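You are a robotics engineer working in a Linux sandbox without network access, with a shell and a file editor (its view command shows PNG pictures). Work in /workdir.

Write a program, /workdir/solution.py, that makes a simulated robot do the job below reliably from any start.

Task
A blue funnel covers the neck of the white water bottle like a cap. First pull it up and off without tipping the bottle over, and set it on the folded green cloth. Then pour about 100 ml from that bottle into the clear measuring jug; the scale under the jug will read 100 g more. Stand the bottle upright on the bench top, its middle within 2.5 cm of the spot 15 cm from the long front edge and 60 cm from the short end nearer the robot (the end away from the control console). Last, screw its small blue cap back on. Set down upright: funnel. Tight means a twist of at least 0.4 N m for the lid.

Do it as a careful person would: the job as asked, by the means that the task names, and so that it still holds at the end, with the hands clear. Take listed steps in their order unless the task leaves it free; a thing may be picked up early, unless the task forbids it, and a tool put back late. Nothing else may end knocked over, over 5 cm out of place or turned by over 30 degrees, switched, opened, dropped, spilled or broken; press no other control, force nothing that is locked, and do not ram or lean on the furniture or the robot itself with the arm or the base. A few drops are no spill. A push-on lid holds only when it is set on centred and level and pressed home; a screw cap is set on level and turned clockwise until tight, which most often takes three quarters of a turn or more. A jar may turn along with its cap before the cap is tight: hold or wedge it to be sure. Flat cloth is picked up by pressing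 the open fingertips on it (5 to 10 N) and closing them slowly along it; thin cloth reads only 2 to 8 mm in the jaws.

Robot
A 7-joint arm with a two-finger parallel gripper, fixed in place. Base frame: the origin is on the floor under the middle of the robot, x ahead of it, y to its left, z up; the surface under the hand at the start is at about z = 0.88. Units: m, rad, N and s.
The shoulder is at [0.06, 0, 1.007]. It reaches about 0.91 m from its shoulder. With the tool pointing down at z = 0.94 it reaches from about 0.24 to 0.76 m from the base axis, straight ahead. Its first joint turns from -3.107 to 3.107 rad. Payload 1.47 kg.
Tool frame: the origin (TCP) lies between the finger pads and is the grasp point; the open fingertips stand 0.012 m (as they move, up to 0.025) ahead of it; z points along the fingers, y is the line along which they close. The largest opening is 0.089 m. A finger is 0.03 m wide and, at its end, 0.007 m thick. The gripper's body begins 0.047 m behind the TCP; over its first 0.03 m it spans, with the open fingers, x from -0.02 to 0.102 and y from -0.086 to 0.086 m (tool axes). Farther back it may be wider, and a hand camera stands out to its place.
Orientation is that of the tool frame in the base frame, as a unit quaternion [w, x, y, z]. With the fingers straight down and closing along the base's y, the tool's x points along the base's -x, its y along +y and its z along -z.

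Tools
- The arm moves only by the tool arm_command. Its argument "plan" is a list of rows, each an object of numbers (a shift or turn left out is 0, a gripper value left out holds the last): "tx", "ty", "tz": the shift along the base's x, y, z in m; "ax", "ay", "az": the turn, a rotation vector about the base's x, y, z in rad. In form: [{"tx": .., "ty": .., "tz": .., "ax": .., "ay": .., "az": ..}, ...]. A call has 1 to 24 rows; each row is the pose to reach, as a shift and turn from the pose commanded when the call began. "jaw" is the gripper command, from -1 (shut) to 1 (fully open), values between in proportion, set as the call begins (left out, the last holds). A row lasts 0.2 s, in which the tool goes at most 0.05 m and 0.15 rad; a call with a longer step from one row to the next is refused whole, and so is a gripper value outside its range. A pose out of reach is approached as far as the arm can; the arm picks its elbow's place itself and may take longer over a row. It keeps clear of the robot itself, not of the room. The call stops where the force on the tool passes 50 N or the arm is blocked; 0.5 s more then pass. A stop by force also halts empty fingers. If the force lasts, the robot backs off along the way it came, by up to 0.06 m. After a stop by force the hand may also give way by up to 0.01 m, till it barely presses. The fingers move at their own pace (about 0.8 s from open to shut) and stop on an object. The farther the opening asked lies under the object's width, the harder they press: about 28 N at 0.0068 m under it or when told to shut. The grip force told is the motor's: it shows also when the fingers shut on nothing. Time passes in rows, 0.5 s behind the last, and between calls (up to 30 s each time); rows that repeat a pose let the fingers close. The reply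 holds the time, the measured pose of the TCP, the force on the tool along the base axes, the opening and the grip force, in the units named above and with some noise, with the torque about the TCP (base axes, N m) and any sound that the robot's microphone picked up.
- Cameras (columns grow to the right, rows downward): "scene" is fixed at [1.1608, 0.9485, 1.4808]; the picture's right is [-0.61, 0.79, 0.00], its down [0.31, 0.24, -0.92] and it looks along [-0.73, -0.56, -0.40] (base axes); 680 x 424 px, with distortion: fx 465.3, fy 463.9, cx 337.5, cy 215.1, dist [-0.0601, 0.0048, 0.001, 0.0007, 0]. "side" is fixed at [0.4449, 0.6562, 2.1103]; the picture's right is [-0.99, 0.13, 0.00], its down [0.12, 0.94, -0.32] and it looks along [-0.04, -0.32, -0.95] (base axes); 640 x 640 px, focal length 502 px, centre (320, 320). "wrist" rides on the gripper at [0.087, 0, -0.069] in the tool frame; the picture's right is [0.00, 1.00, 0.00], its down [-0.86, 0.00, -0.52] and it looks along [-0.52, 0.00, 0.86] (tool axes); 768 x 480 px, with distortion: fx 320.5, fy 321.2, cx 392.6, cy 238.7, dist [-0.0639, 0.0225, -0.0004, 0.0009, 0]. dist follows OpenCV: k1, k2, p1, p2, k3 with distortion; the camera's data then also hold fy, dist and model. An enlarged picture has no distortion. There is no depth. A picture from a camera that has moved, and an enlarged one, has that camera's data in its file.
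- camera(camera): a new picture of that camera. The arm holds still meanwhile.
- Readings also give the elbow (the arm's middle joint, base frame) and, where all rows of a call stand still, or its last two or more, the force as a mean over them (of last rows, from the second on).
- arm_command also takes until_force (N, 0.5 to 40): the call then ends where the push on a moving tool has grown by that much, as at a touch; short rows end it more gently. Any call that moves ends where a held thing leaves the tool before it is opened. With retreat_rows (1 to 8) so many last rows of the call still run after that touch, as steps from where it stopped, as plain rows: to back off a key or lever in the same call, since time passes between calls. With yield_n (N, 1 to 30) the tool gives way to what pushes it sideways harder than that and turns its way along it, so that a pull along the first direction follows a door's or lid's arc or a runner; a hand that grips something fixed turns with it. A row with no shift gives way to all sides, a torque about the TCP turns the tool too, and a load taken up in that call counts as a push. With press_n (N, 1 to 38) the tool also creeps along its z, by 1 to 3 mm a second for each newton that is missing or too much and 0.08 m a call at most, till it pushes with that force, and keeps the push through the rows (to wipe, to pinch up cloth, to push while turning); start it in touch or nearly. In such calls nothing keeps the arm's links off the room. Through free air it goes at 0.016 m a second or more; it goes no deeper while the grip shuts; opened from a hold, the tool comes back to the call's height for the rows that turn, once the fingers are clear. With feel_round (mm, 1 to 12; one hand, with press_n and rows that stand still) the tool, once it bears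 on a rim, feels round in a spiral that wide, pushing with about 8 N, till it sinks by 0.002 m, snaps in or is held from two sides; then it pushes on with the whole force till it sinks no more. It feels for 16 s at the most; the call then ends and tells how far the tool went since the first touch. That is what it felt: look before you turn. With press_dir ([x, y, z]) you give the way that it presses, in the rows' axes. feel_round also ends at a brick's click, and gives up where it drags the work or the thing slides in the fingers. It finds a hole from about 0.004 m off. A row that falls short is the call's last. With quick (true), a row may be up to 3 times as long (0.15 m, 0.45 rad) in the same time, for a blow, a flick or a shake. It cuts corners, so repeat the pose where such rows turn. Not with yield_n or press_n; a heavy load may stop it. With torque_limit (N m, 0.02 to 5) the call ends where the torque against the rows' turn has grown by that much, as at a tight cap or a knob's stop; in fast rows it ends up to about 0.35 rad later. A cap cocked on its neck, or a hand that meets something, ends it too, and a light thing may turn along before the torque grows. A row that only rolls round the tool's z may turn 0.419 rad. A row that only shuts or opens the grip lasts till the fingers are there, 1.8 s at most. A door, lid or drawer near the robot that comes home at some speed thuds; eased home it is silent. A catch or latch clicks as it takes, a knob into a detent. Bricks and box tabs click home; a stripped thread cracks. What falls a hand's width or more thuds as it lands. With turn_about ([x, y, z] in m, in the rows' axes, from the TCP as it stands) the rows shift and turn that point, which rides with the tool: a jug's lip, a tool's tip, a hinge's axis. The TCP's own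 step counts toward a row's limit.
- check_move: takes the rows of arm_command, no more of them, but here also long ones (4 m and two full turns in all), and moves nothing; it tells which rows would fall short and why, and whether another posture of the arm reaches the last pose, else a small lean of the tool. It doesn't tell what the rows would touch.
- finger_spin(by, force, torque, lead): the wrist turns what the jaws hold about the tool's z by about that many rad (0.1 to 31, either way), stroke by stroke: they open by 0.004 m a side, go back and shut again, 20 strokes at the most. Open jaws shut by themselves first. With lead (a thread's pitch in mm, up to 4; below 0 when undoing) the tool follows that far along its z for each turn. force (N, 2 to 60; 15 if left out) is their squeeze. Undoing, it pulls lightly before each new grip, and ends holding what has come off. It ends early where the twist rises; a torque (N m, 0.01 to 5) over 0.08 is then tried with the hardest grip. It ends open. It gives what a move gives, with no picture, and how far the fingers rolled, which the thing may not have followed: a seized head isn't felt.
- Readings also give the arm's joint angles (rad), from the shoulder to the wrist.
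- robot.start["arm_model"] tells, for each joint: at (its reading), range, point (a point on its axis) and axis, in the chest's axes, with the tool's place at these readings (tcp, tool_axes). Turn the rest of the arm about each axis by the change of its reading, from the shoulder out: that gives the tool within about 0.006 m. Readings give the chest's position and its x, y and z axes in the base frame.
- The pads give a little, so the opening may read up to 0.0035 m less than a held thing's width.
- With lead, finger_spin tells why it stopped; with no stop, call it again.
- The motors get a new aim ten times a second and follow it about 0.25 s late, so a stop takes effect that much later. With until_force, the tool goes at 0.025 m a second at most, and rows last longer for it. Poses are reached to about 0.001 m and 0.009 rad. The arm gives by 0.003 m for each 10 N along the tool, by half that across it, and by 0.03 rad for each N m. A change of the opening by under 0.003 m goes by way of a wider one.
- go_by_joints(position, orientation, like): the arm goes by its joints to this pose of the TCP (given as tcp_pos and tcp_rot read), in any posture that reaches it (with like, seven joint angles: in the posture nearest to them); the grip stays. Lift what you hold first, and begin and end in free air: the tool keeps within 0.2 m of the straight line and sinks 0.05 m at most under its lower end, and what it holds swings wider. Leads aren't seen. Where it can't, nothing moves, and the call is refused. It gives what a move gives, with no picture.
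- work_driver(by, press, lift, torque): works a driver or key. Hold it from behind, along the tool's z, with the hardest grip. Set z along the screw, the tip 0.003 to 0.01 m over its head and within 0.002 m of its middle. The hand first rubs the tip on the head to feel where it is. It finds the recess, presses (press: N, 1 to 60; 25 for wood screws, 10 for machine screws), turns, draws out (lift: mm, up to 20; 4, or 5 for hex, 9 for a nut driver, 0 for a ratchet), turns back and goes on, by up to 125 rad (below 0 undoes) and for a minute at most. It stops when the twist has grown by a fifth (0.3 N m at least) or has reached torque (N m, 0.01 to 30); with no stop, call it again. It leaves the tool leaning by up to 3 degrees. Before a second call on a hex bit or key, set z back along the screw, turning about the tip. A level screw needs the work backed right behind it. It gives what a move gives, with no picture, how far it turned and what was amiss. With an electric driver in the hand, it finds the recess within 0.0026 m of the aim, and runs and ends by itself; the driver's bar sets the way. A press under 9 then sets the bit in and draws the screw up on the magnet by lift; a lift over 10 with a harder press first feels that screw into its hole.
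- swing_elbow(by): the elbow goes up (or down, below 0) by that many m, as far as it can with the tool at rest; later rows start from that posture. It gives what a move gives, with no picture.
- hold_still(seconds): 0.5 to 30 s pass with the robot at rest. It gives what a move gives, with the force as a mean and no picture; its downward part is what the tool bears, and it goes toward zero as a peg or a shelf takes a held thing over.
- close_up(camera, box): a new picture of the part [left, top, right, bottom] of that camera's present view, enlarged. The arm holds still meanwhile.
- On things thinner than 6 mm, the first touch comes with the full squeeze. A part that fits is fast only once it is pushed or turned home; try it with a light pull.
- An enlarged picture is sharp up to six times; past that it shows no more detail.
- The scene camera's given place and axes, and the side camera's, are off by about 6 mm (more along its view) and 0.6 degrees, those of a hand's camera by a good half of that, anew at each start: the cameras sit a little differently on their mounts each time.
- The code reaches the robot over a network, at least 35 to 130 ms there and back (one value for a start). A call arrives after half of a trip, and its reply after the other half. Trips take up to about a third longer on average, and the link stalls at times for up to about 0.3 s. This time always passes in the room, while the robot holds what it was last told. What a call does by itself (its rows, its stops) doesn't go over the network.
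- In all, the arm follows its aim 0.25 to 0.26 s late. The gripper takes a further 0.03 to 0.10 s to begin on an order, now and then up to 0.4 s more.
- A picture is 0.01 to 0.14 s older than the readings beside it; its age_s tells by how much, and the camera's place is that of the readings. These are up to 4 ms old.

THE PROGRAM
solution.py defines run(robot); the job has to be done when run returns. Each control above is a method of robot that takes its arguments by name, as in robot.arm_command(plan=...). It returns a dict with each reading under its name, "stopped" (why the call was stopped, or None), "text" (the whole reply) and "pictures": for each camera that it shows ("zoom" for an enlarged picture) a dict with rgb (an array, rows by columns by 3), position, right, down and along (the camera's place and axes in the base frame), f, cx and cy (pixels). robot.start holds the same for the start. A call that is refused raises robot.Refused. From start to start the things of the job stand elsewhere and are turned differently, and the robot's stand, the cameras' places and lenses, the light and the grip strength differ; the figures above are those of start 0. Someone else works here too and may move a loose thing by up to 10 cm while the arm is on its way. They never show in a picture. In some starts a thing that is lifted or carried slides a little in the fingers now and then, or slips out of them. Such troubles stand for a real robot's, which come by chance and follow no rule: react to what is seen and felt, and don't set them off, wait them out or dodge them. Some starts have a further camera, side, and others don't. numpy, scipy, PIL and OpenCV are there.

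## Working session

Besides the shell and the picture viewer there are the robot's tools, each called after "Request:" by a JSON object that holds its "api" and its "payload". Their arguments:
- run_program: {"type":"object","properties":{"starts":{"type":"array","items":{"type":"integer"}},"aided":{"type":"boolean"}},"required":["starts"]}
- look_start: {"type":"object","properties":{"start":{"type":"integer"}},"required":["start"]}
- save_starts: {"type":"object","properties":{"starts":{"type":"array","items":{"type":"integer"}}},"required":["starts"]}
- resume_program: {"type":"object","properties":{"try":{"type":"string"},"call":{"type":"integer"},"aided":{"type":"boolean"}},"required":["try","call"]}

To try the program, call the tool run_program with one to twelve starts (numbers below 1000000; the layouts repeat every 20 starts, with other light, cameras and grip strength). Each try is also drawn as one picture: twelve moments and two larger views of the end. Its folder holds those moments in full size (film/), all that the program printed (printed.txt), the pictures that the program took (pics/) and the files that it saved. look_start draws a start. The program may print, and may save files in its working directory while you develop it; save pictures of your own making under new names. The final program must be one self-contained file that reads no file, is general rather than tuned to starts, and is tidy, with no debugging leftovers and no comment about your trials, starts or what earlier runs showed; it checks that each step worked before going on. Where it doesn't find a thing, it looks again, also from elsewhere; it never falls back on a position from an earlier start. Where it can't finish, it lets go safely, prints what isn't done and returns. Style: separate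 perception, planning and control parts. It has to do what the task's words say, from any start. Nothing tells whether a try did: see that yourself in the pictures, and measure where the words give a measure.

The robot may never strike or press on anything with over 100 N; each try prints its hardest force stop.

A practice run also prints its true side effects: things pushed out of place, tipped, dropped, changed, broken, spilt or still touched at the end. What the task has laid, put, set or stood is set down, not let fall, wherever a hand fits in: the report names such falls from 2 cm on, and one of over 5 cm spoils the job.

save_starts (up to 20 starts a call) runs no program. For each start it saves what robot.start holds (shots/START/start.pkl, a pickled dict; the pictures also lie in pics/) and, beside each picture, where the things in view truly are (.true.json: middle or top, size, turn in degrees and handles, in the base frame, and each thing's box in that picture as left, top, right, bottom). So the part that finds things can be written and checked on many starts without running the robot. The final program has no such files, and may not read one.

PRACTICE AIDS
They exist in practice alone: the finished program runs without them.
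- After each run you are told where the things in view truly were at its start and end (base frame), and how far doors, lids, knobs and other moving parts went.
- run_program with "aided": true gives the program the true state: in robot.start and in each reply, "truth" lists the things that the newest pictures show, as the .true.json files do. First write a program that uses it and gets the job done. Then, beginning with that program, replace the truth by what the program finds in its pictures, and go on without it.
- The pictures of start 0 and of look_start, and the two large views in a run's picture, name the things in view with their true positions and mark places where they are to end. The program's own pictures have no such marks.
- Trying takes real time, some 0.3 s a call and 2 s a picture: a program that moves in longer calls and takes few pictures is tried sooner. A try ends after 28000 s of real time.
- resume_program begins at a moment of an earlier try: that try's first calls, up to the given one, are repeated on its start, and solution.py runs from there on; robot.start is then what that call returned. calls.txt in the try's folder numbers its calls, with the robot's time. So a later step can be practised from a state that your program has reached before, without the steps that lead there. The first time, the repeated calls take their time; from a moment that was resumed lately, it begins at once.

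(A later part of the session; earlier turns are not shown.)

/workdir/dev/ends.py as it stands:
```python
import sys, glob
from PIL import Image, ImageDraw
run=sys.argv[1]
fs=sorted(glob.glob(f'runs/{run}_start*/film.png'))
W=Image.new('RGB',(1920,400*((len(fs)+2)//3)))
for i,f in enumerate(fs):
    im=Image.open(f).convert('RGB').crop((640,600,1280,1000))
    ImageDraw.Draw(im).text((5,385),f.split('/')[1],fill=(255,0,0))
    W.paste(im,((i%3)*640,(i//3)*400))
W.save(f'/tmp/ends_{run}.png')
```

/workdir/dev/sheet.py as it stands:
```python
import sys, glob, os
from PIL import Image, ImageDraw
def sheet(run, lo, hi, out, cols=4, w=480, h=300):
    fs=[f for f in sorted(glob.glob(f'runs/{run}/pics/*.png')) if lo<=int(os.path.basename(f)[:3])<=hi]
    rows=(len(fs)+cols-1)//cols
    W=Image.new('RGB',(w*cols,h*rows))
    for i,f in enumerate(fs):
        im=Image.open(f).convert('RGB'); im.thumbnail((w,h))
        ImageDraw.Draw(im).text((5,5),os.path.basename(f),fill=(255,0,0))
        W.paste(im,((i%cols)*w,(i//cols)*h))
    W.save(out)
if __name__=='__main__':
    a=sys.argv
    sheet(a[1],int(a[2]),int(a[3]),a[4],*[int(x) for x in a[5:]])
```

View /tmp/caps.png

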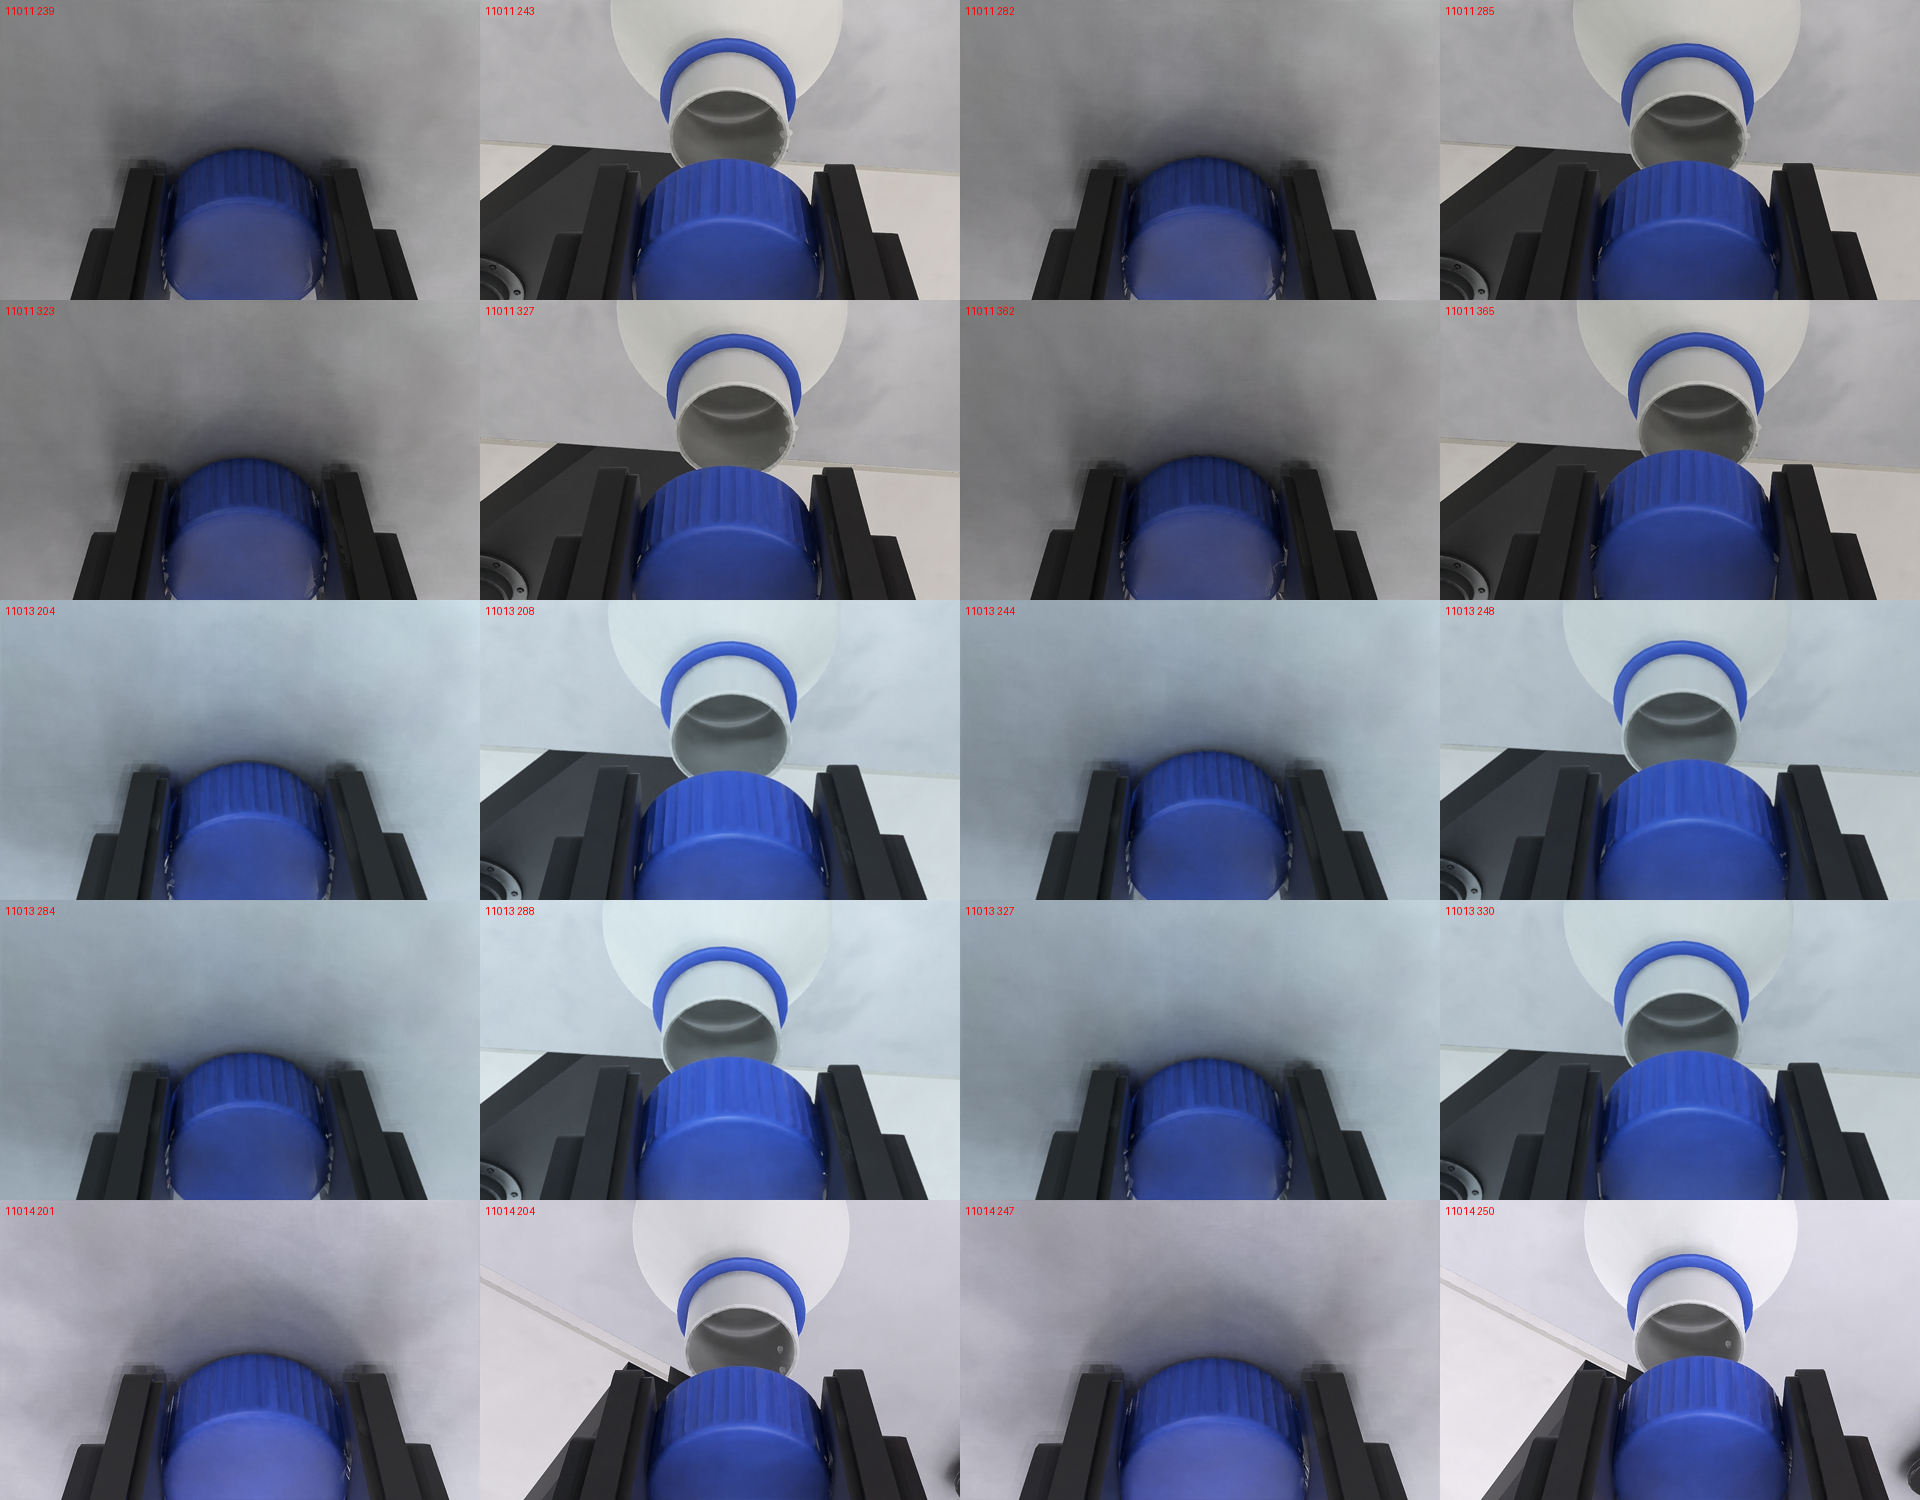

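View /tmp/s1.png

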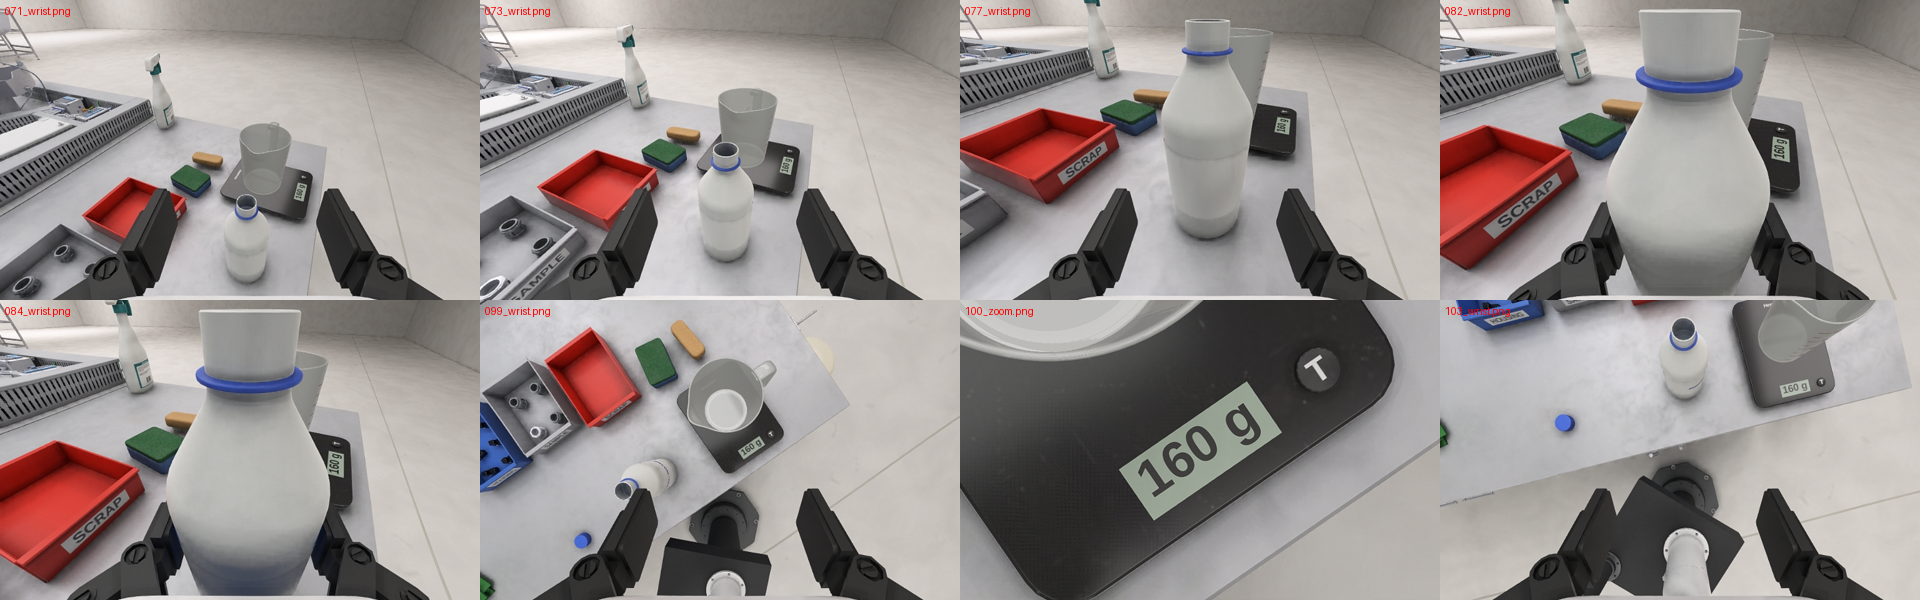

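```bash
cd /workdir; python3 - <<'E'
import glob,re,collections
C=collections.Counter(); n=0
for r in sorted(glob.glob('runs/03[235]_start*')+glob.glob('runs/04[0178]_start*')):
    n+=1; s=int(r.split('start')[1])
    T=re.findall(r'Trouble as I tried to (.*?): (.*)',open(r+'/printed.txt').read())
    c=collections.Counter(a for a,b in T); C[max(c.values(),default=0)]+=1
    if T: print(r[5:],'layout',s%20,[b[:28] for a,b in T])
print(n,sorted(C.items()))
import math
R={11010:((.55,.55),-90,(.479,.192),(.422,.621),(.414,.629)),11011:((.141,.636),-45,(.348,.336),(.025,.703),(.027,.697)),
11013:((.141,.636),-45,(.347,.335),(.075,.7),(.077,.692)),11014:((.55,.65),-90,(.483,.296),(.518,.663),(.508,.659)),
11015:((.55,.55),-90,(.483,.195),(.515,.686),(.516,.677)),11016:((.55,.6),-90,(.481,.243),(.494,.679),(.507,.683)),
11018:((.6,.55),-90,(.531,.191),(.606,.616),(.595,.617)),11019:((.65,.55),-90,(.583,.189),(.537,.624),(.532,.636))}
for s,(c,a,b,f,cl) in R.items():
    o={-90:(-.07,-.36),-45:(.205,-.304),-135:(-.304,-.205)}[a]
    print(s,'bottle off mm %.1f'%(1000*math.hypot(b[0]-c[0]-o[0],b[1]-c[1]-o[1])),'funnel mm %.1f'%(1000*math.dist(f,cl)))
E
python3 dev/ends.py 048; python3 dev/sheet.py 048_start11011 108 136 /tmp/s1.png 6 320 200
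```

```text
032_start1015 layout 15 ['the bottle has slid down in ']
032_start1024 layout 4 ['the cap has slid in the fing']
033_start1026 layout 6 ['the bottle has slid down in ', 'the bottle has slid down in ']
033_start1029 layout 9 ['the bottle has slid down in ']
033_start4720 layout 0 ['something lies on the bottle']
035_start3003 layout 3 ['a move did not arrive (stopp', 'a move did not arrive (stopp']
035_start3004 layout 4 ['the cap has slid in the fing']
035_start3007 layout 7 ['the bottle has slid down in ']
035_start3009 layout 9 ['the cap has slid in the fing']
040_start5023 layout 3 ['the bottle has slid down in ', 'the bottle has slid down in ', 'the cap is not seen in its p']
041_start10477 layout 17 ['the bottle is not held at it']
041_start6008 layout 8 ['the bottle is not held at it', 'the bottle has slid down in ', 'the bottle is not held at it']
041_start6009 layout 9 ['the bottle is not on its spo', 'the cap has slid in the fing', 'the cap has slid in the fing']
041_start6011 layout 11 ['the cap has slid in the fing', 'the cap has slid in the fing']
041_start7103 layout 3 ['the bottle is not on its spo']
041_start9342 layout 2 ['a move did not arrive (stopp']
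047_start11000 layout 0 ['the bottle has slid down in ']
047_start11003 layout 3 ['the cap is not seen in its p', 'the cap is not seen in its p']
047_start11004 layout 4 ['the cap is not seen in its p']
047_start11008 layout 8 ['the bottle has slid down in ']
048_start11011 layout 11 ['a move did not arrive (out o', 'the cap has slid in the fing', 'the cap has slid in the fing', 'the cap has slid in the fing']
048_start11013 layout 13 ['the cap has slid in the fing', 'the cap has slid in the fing', 'the cap has slid in the fing']
048_start11014 layout 14 ['the cap has slid in the fing']
80 [(0, 57), (1, 14), (2, 6), (3, 3)]
11010 bottle off mm 2.2 funnel mm 11.3
11011 bottle off mm 4.5 funnel mm 6.3
11013 bottle off mm 3.2 funnel mm 8.2
11014 bottle off mm 6.7 funnel mm 10.8
11015 bottle off mm 5.8 funnel mm 9.1
11016 bottle off mm 3.2 funnel mm 13.6
11018 bottle off mm 1.4 funnel mm 11.0
11019 bottle off mm 3.2 funnel mm 13.0
```

View /tmp/ends_048.png

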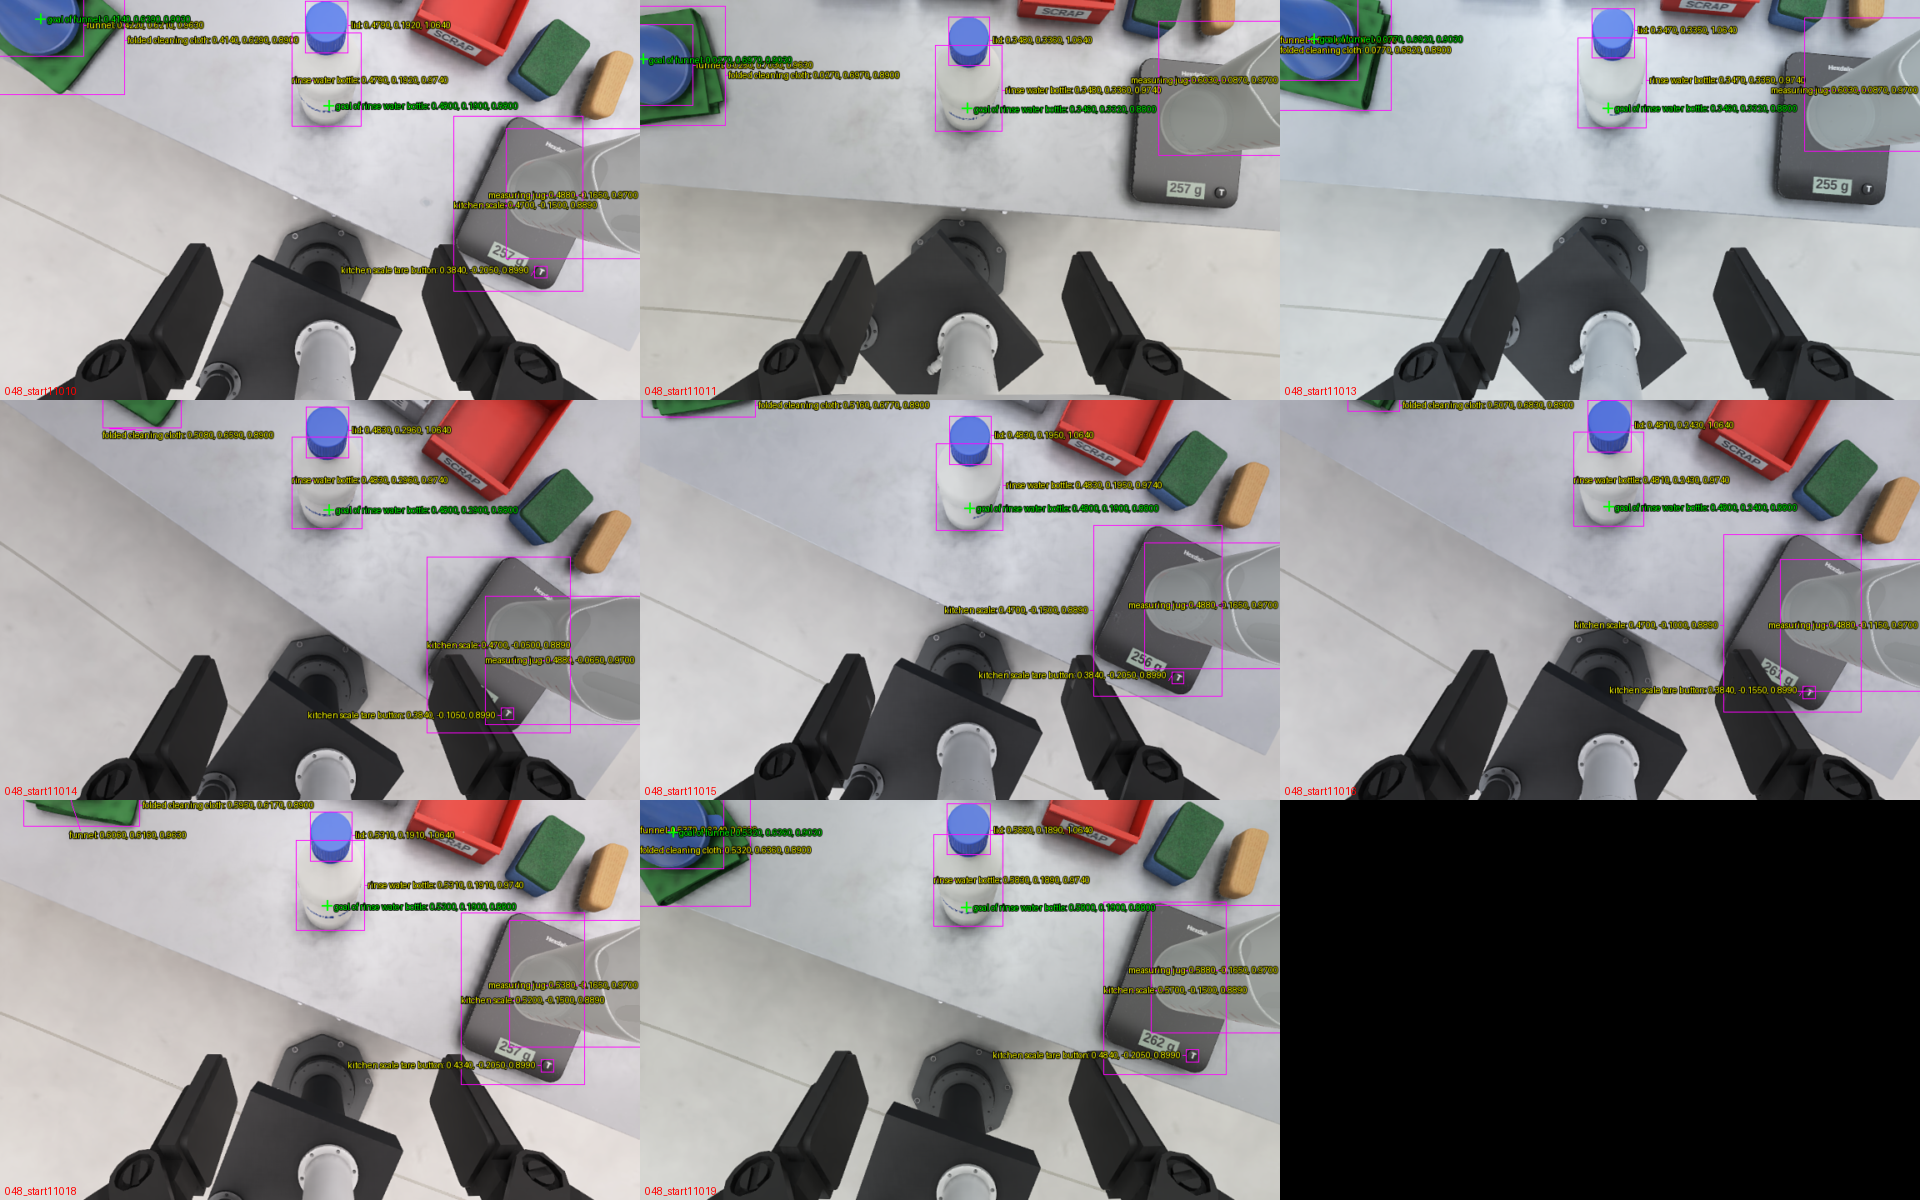

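View /tmp/s1.png

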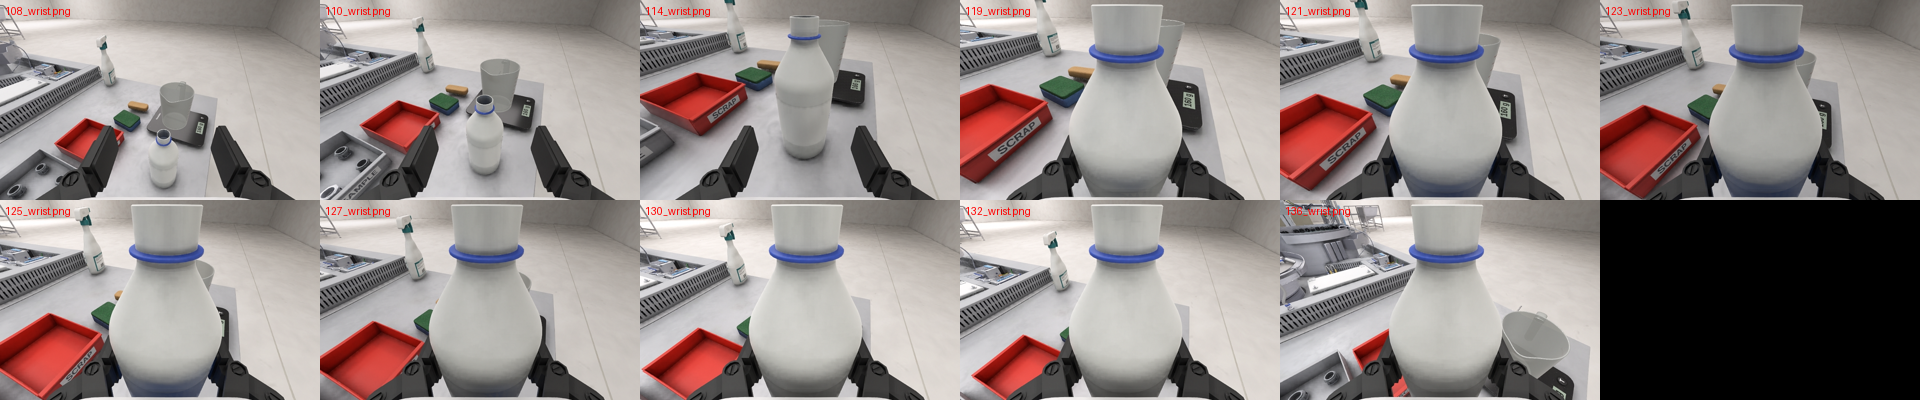

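```bash
cd /workdir; python3 - <<'E'
from PIL import Image, ImageDraw
import glob
fs=sorted(glob.glob('runs/04[78]_start*/film.png'))
cy={11000:235,11001:240,11002:100,11003:120,11004:165,11005:140,11006:225,11007:135,11008:230,11009:85,11012:225,11017:120,11010:228,11011:165,11013:165,11014:260,11015:235,11016:245,11018:225,11019:220}
cx={11000:500,11001:495,11002:545,11003:550,11004:530,11005:540,11006:515,11007:540,11008:505,11009:550,11012:515,11017:550,11010:505,11011:535,11013:540,11014:490,11015:505,11016:495,11018:510,11019:515}
W=Image.new('RGB',(1920,5*312))
for i,f in enumerate(fs):
    s=int(f.split('start')[1].split('/')[0])
    x,y=640+cx[s],600+cy[s]
    im=Image.open(f).convert('RGB').crop((x-80,y-65,x+80,y+65)).resize((384,312),Image.LANCZOS)
    ImageDraw.Draw(im).text((5,5),str(s),fill=(255,0,0))
    W.paste(im,((i%5)*384,(i//5)*312))
W.paste(Image.open('runs/048_start11014/pics/162_zoom.png').convert('RGB').resize((480,300)),(0,4*312))
W.save('/tmp/scales.png')
E
md5sum solution.py; cmp solution.py runs/048_start11019/solution.py && echo same as tried; grep -n -i -E "open\(|pickle|truth|TODO|debug|trial" solution.py; awk 'length>120' solution.py | wc -l; python3 -m pyflakes solution.py 2>&1 | head
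```

```text
a82aa467542f497cdd7795f34c40c52f  solution.py
same as tried
0
python3.13: No module named pyflakes
```

View /tmp/scales.png

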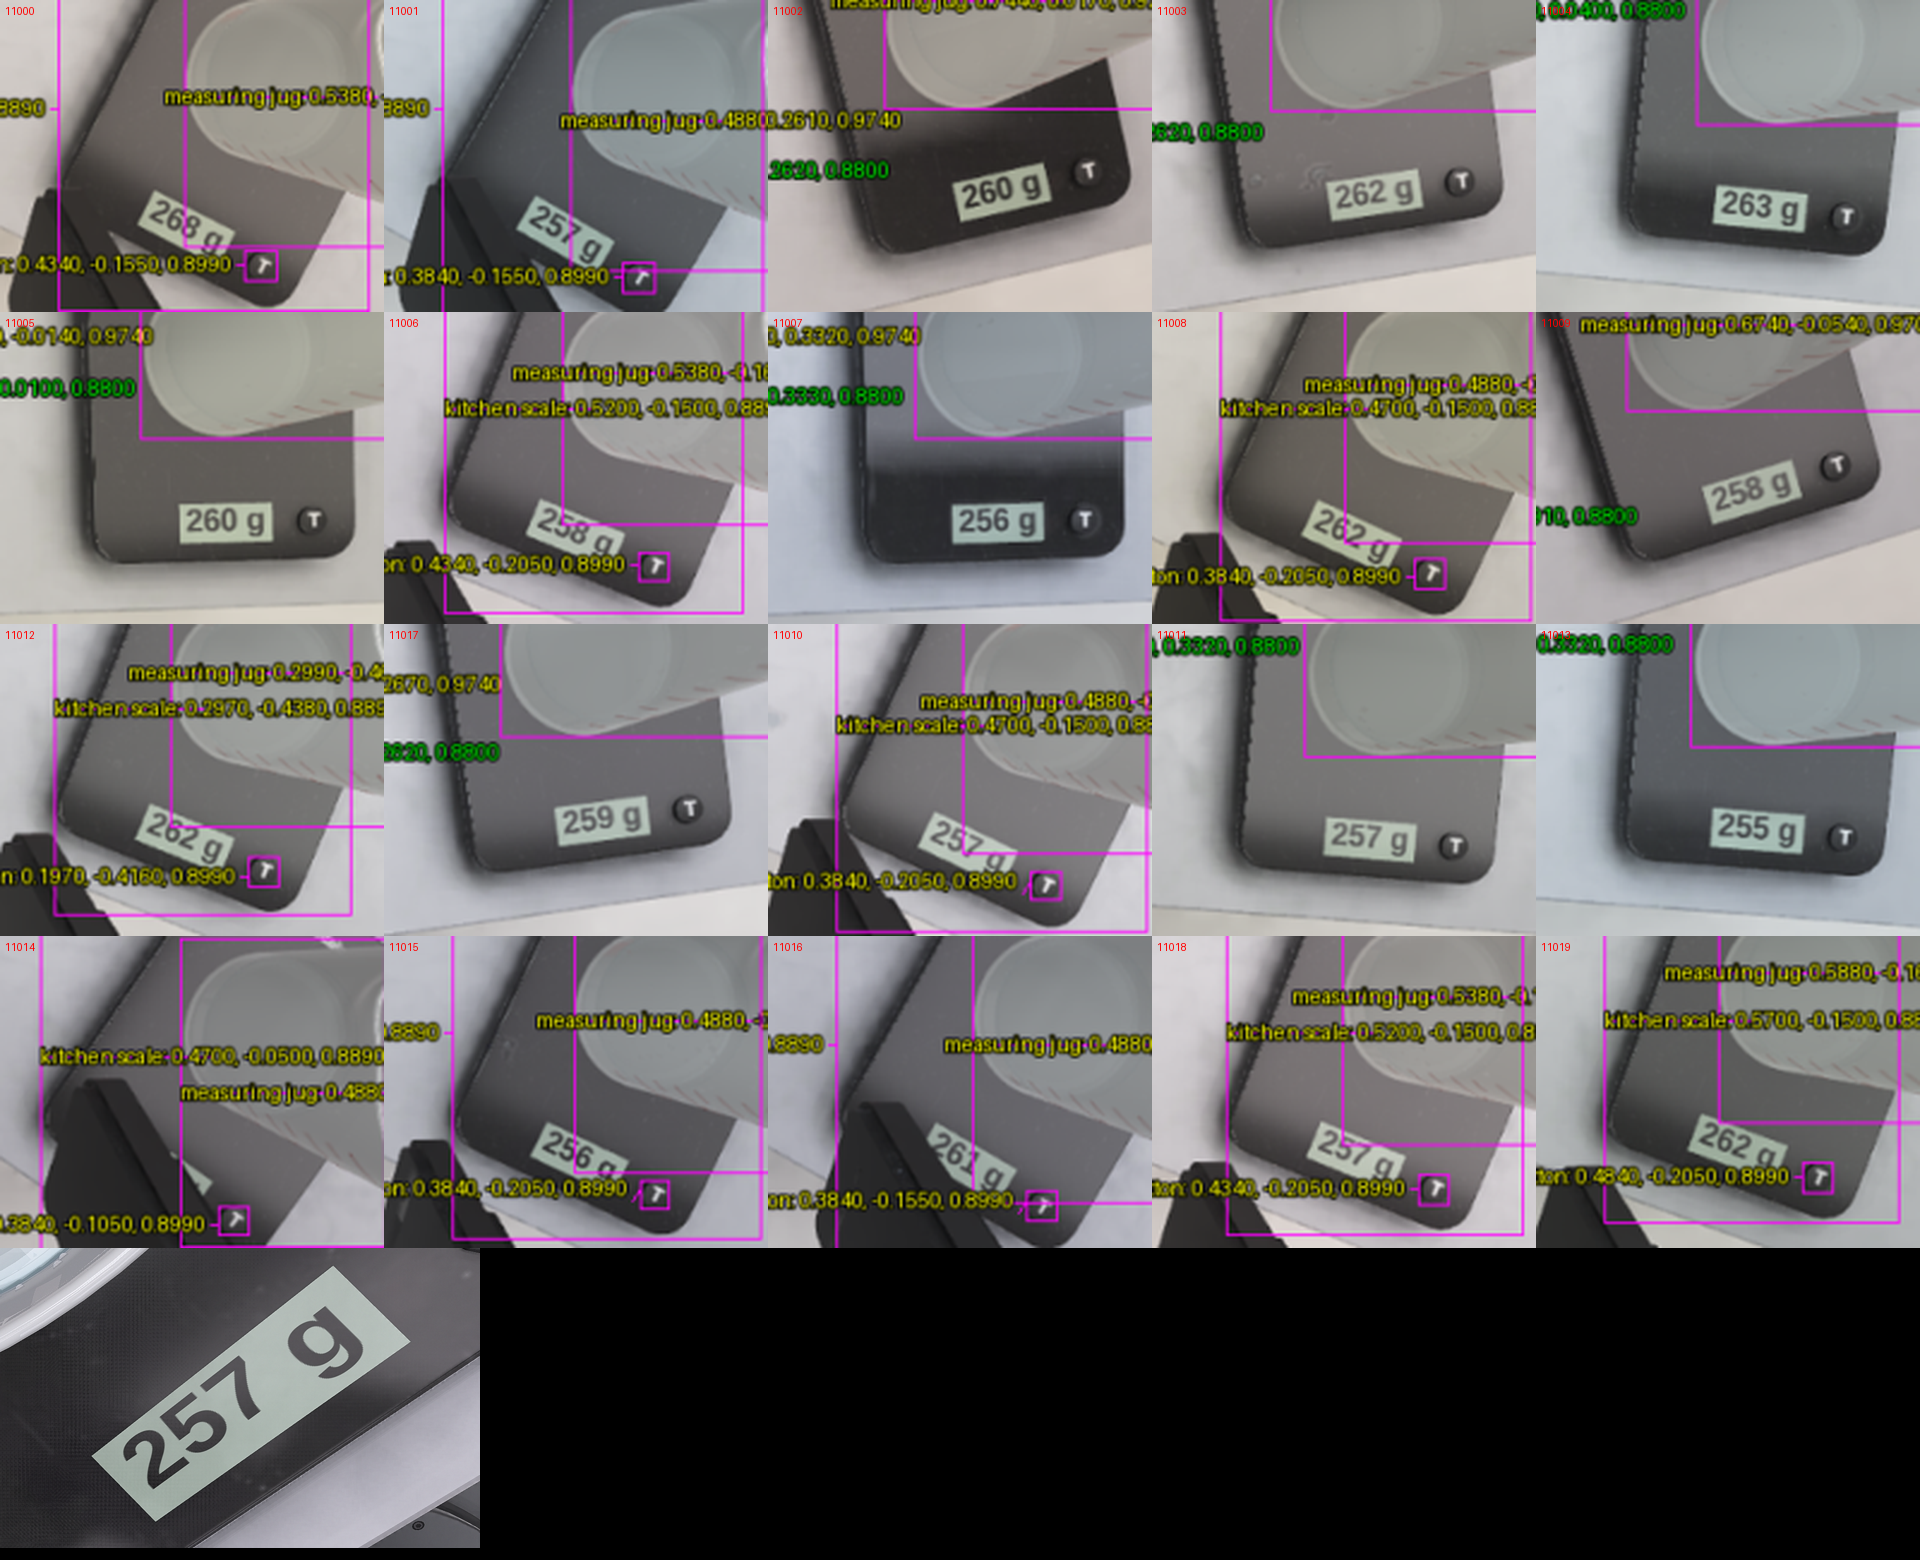

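```bash
cd /workdir && md5sum solution.py dev/final_047.py && wc -l solution.py && python3 -m py_compile solution.py && echo compiles && grep -nE "open\(|imread|imwrite|pickle|np\.load|np\.save|truth" solution.py; ls; ls -d */ | head -30
```

```text
a82aa467542f497cdd7795f34c40c52f  solution.py
a82aa467542f497cdd7795f34c40c52f  dev/final_047.py
1770 solution.py
compiles
__pycache__
build.sh
dev
kin0.py
mont.py
pics
runs
sh.sh
shots
solution.py
src
start0
tr.py
v
x.sh
__pycache__/
dev/
pics/
runs/
shots/
src/
start0/
v/
```

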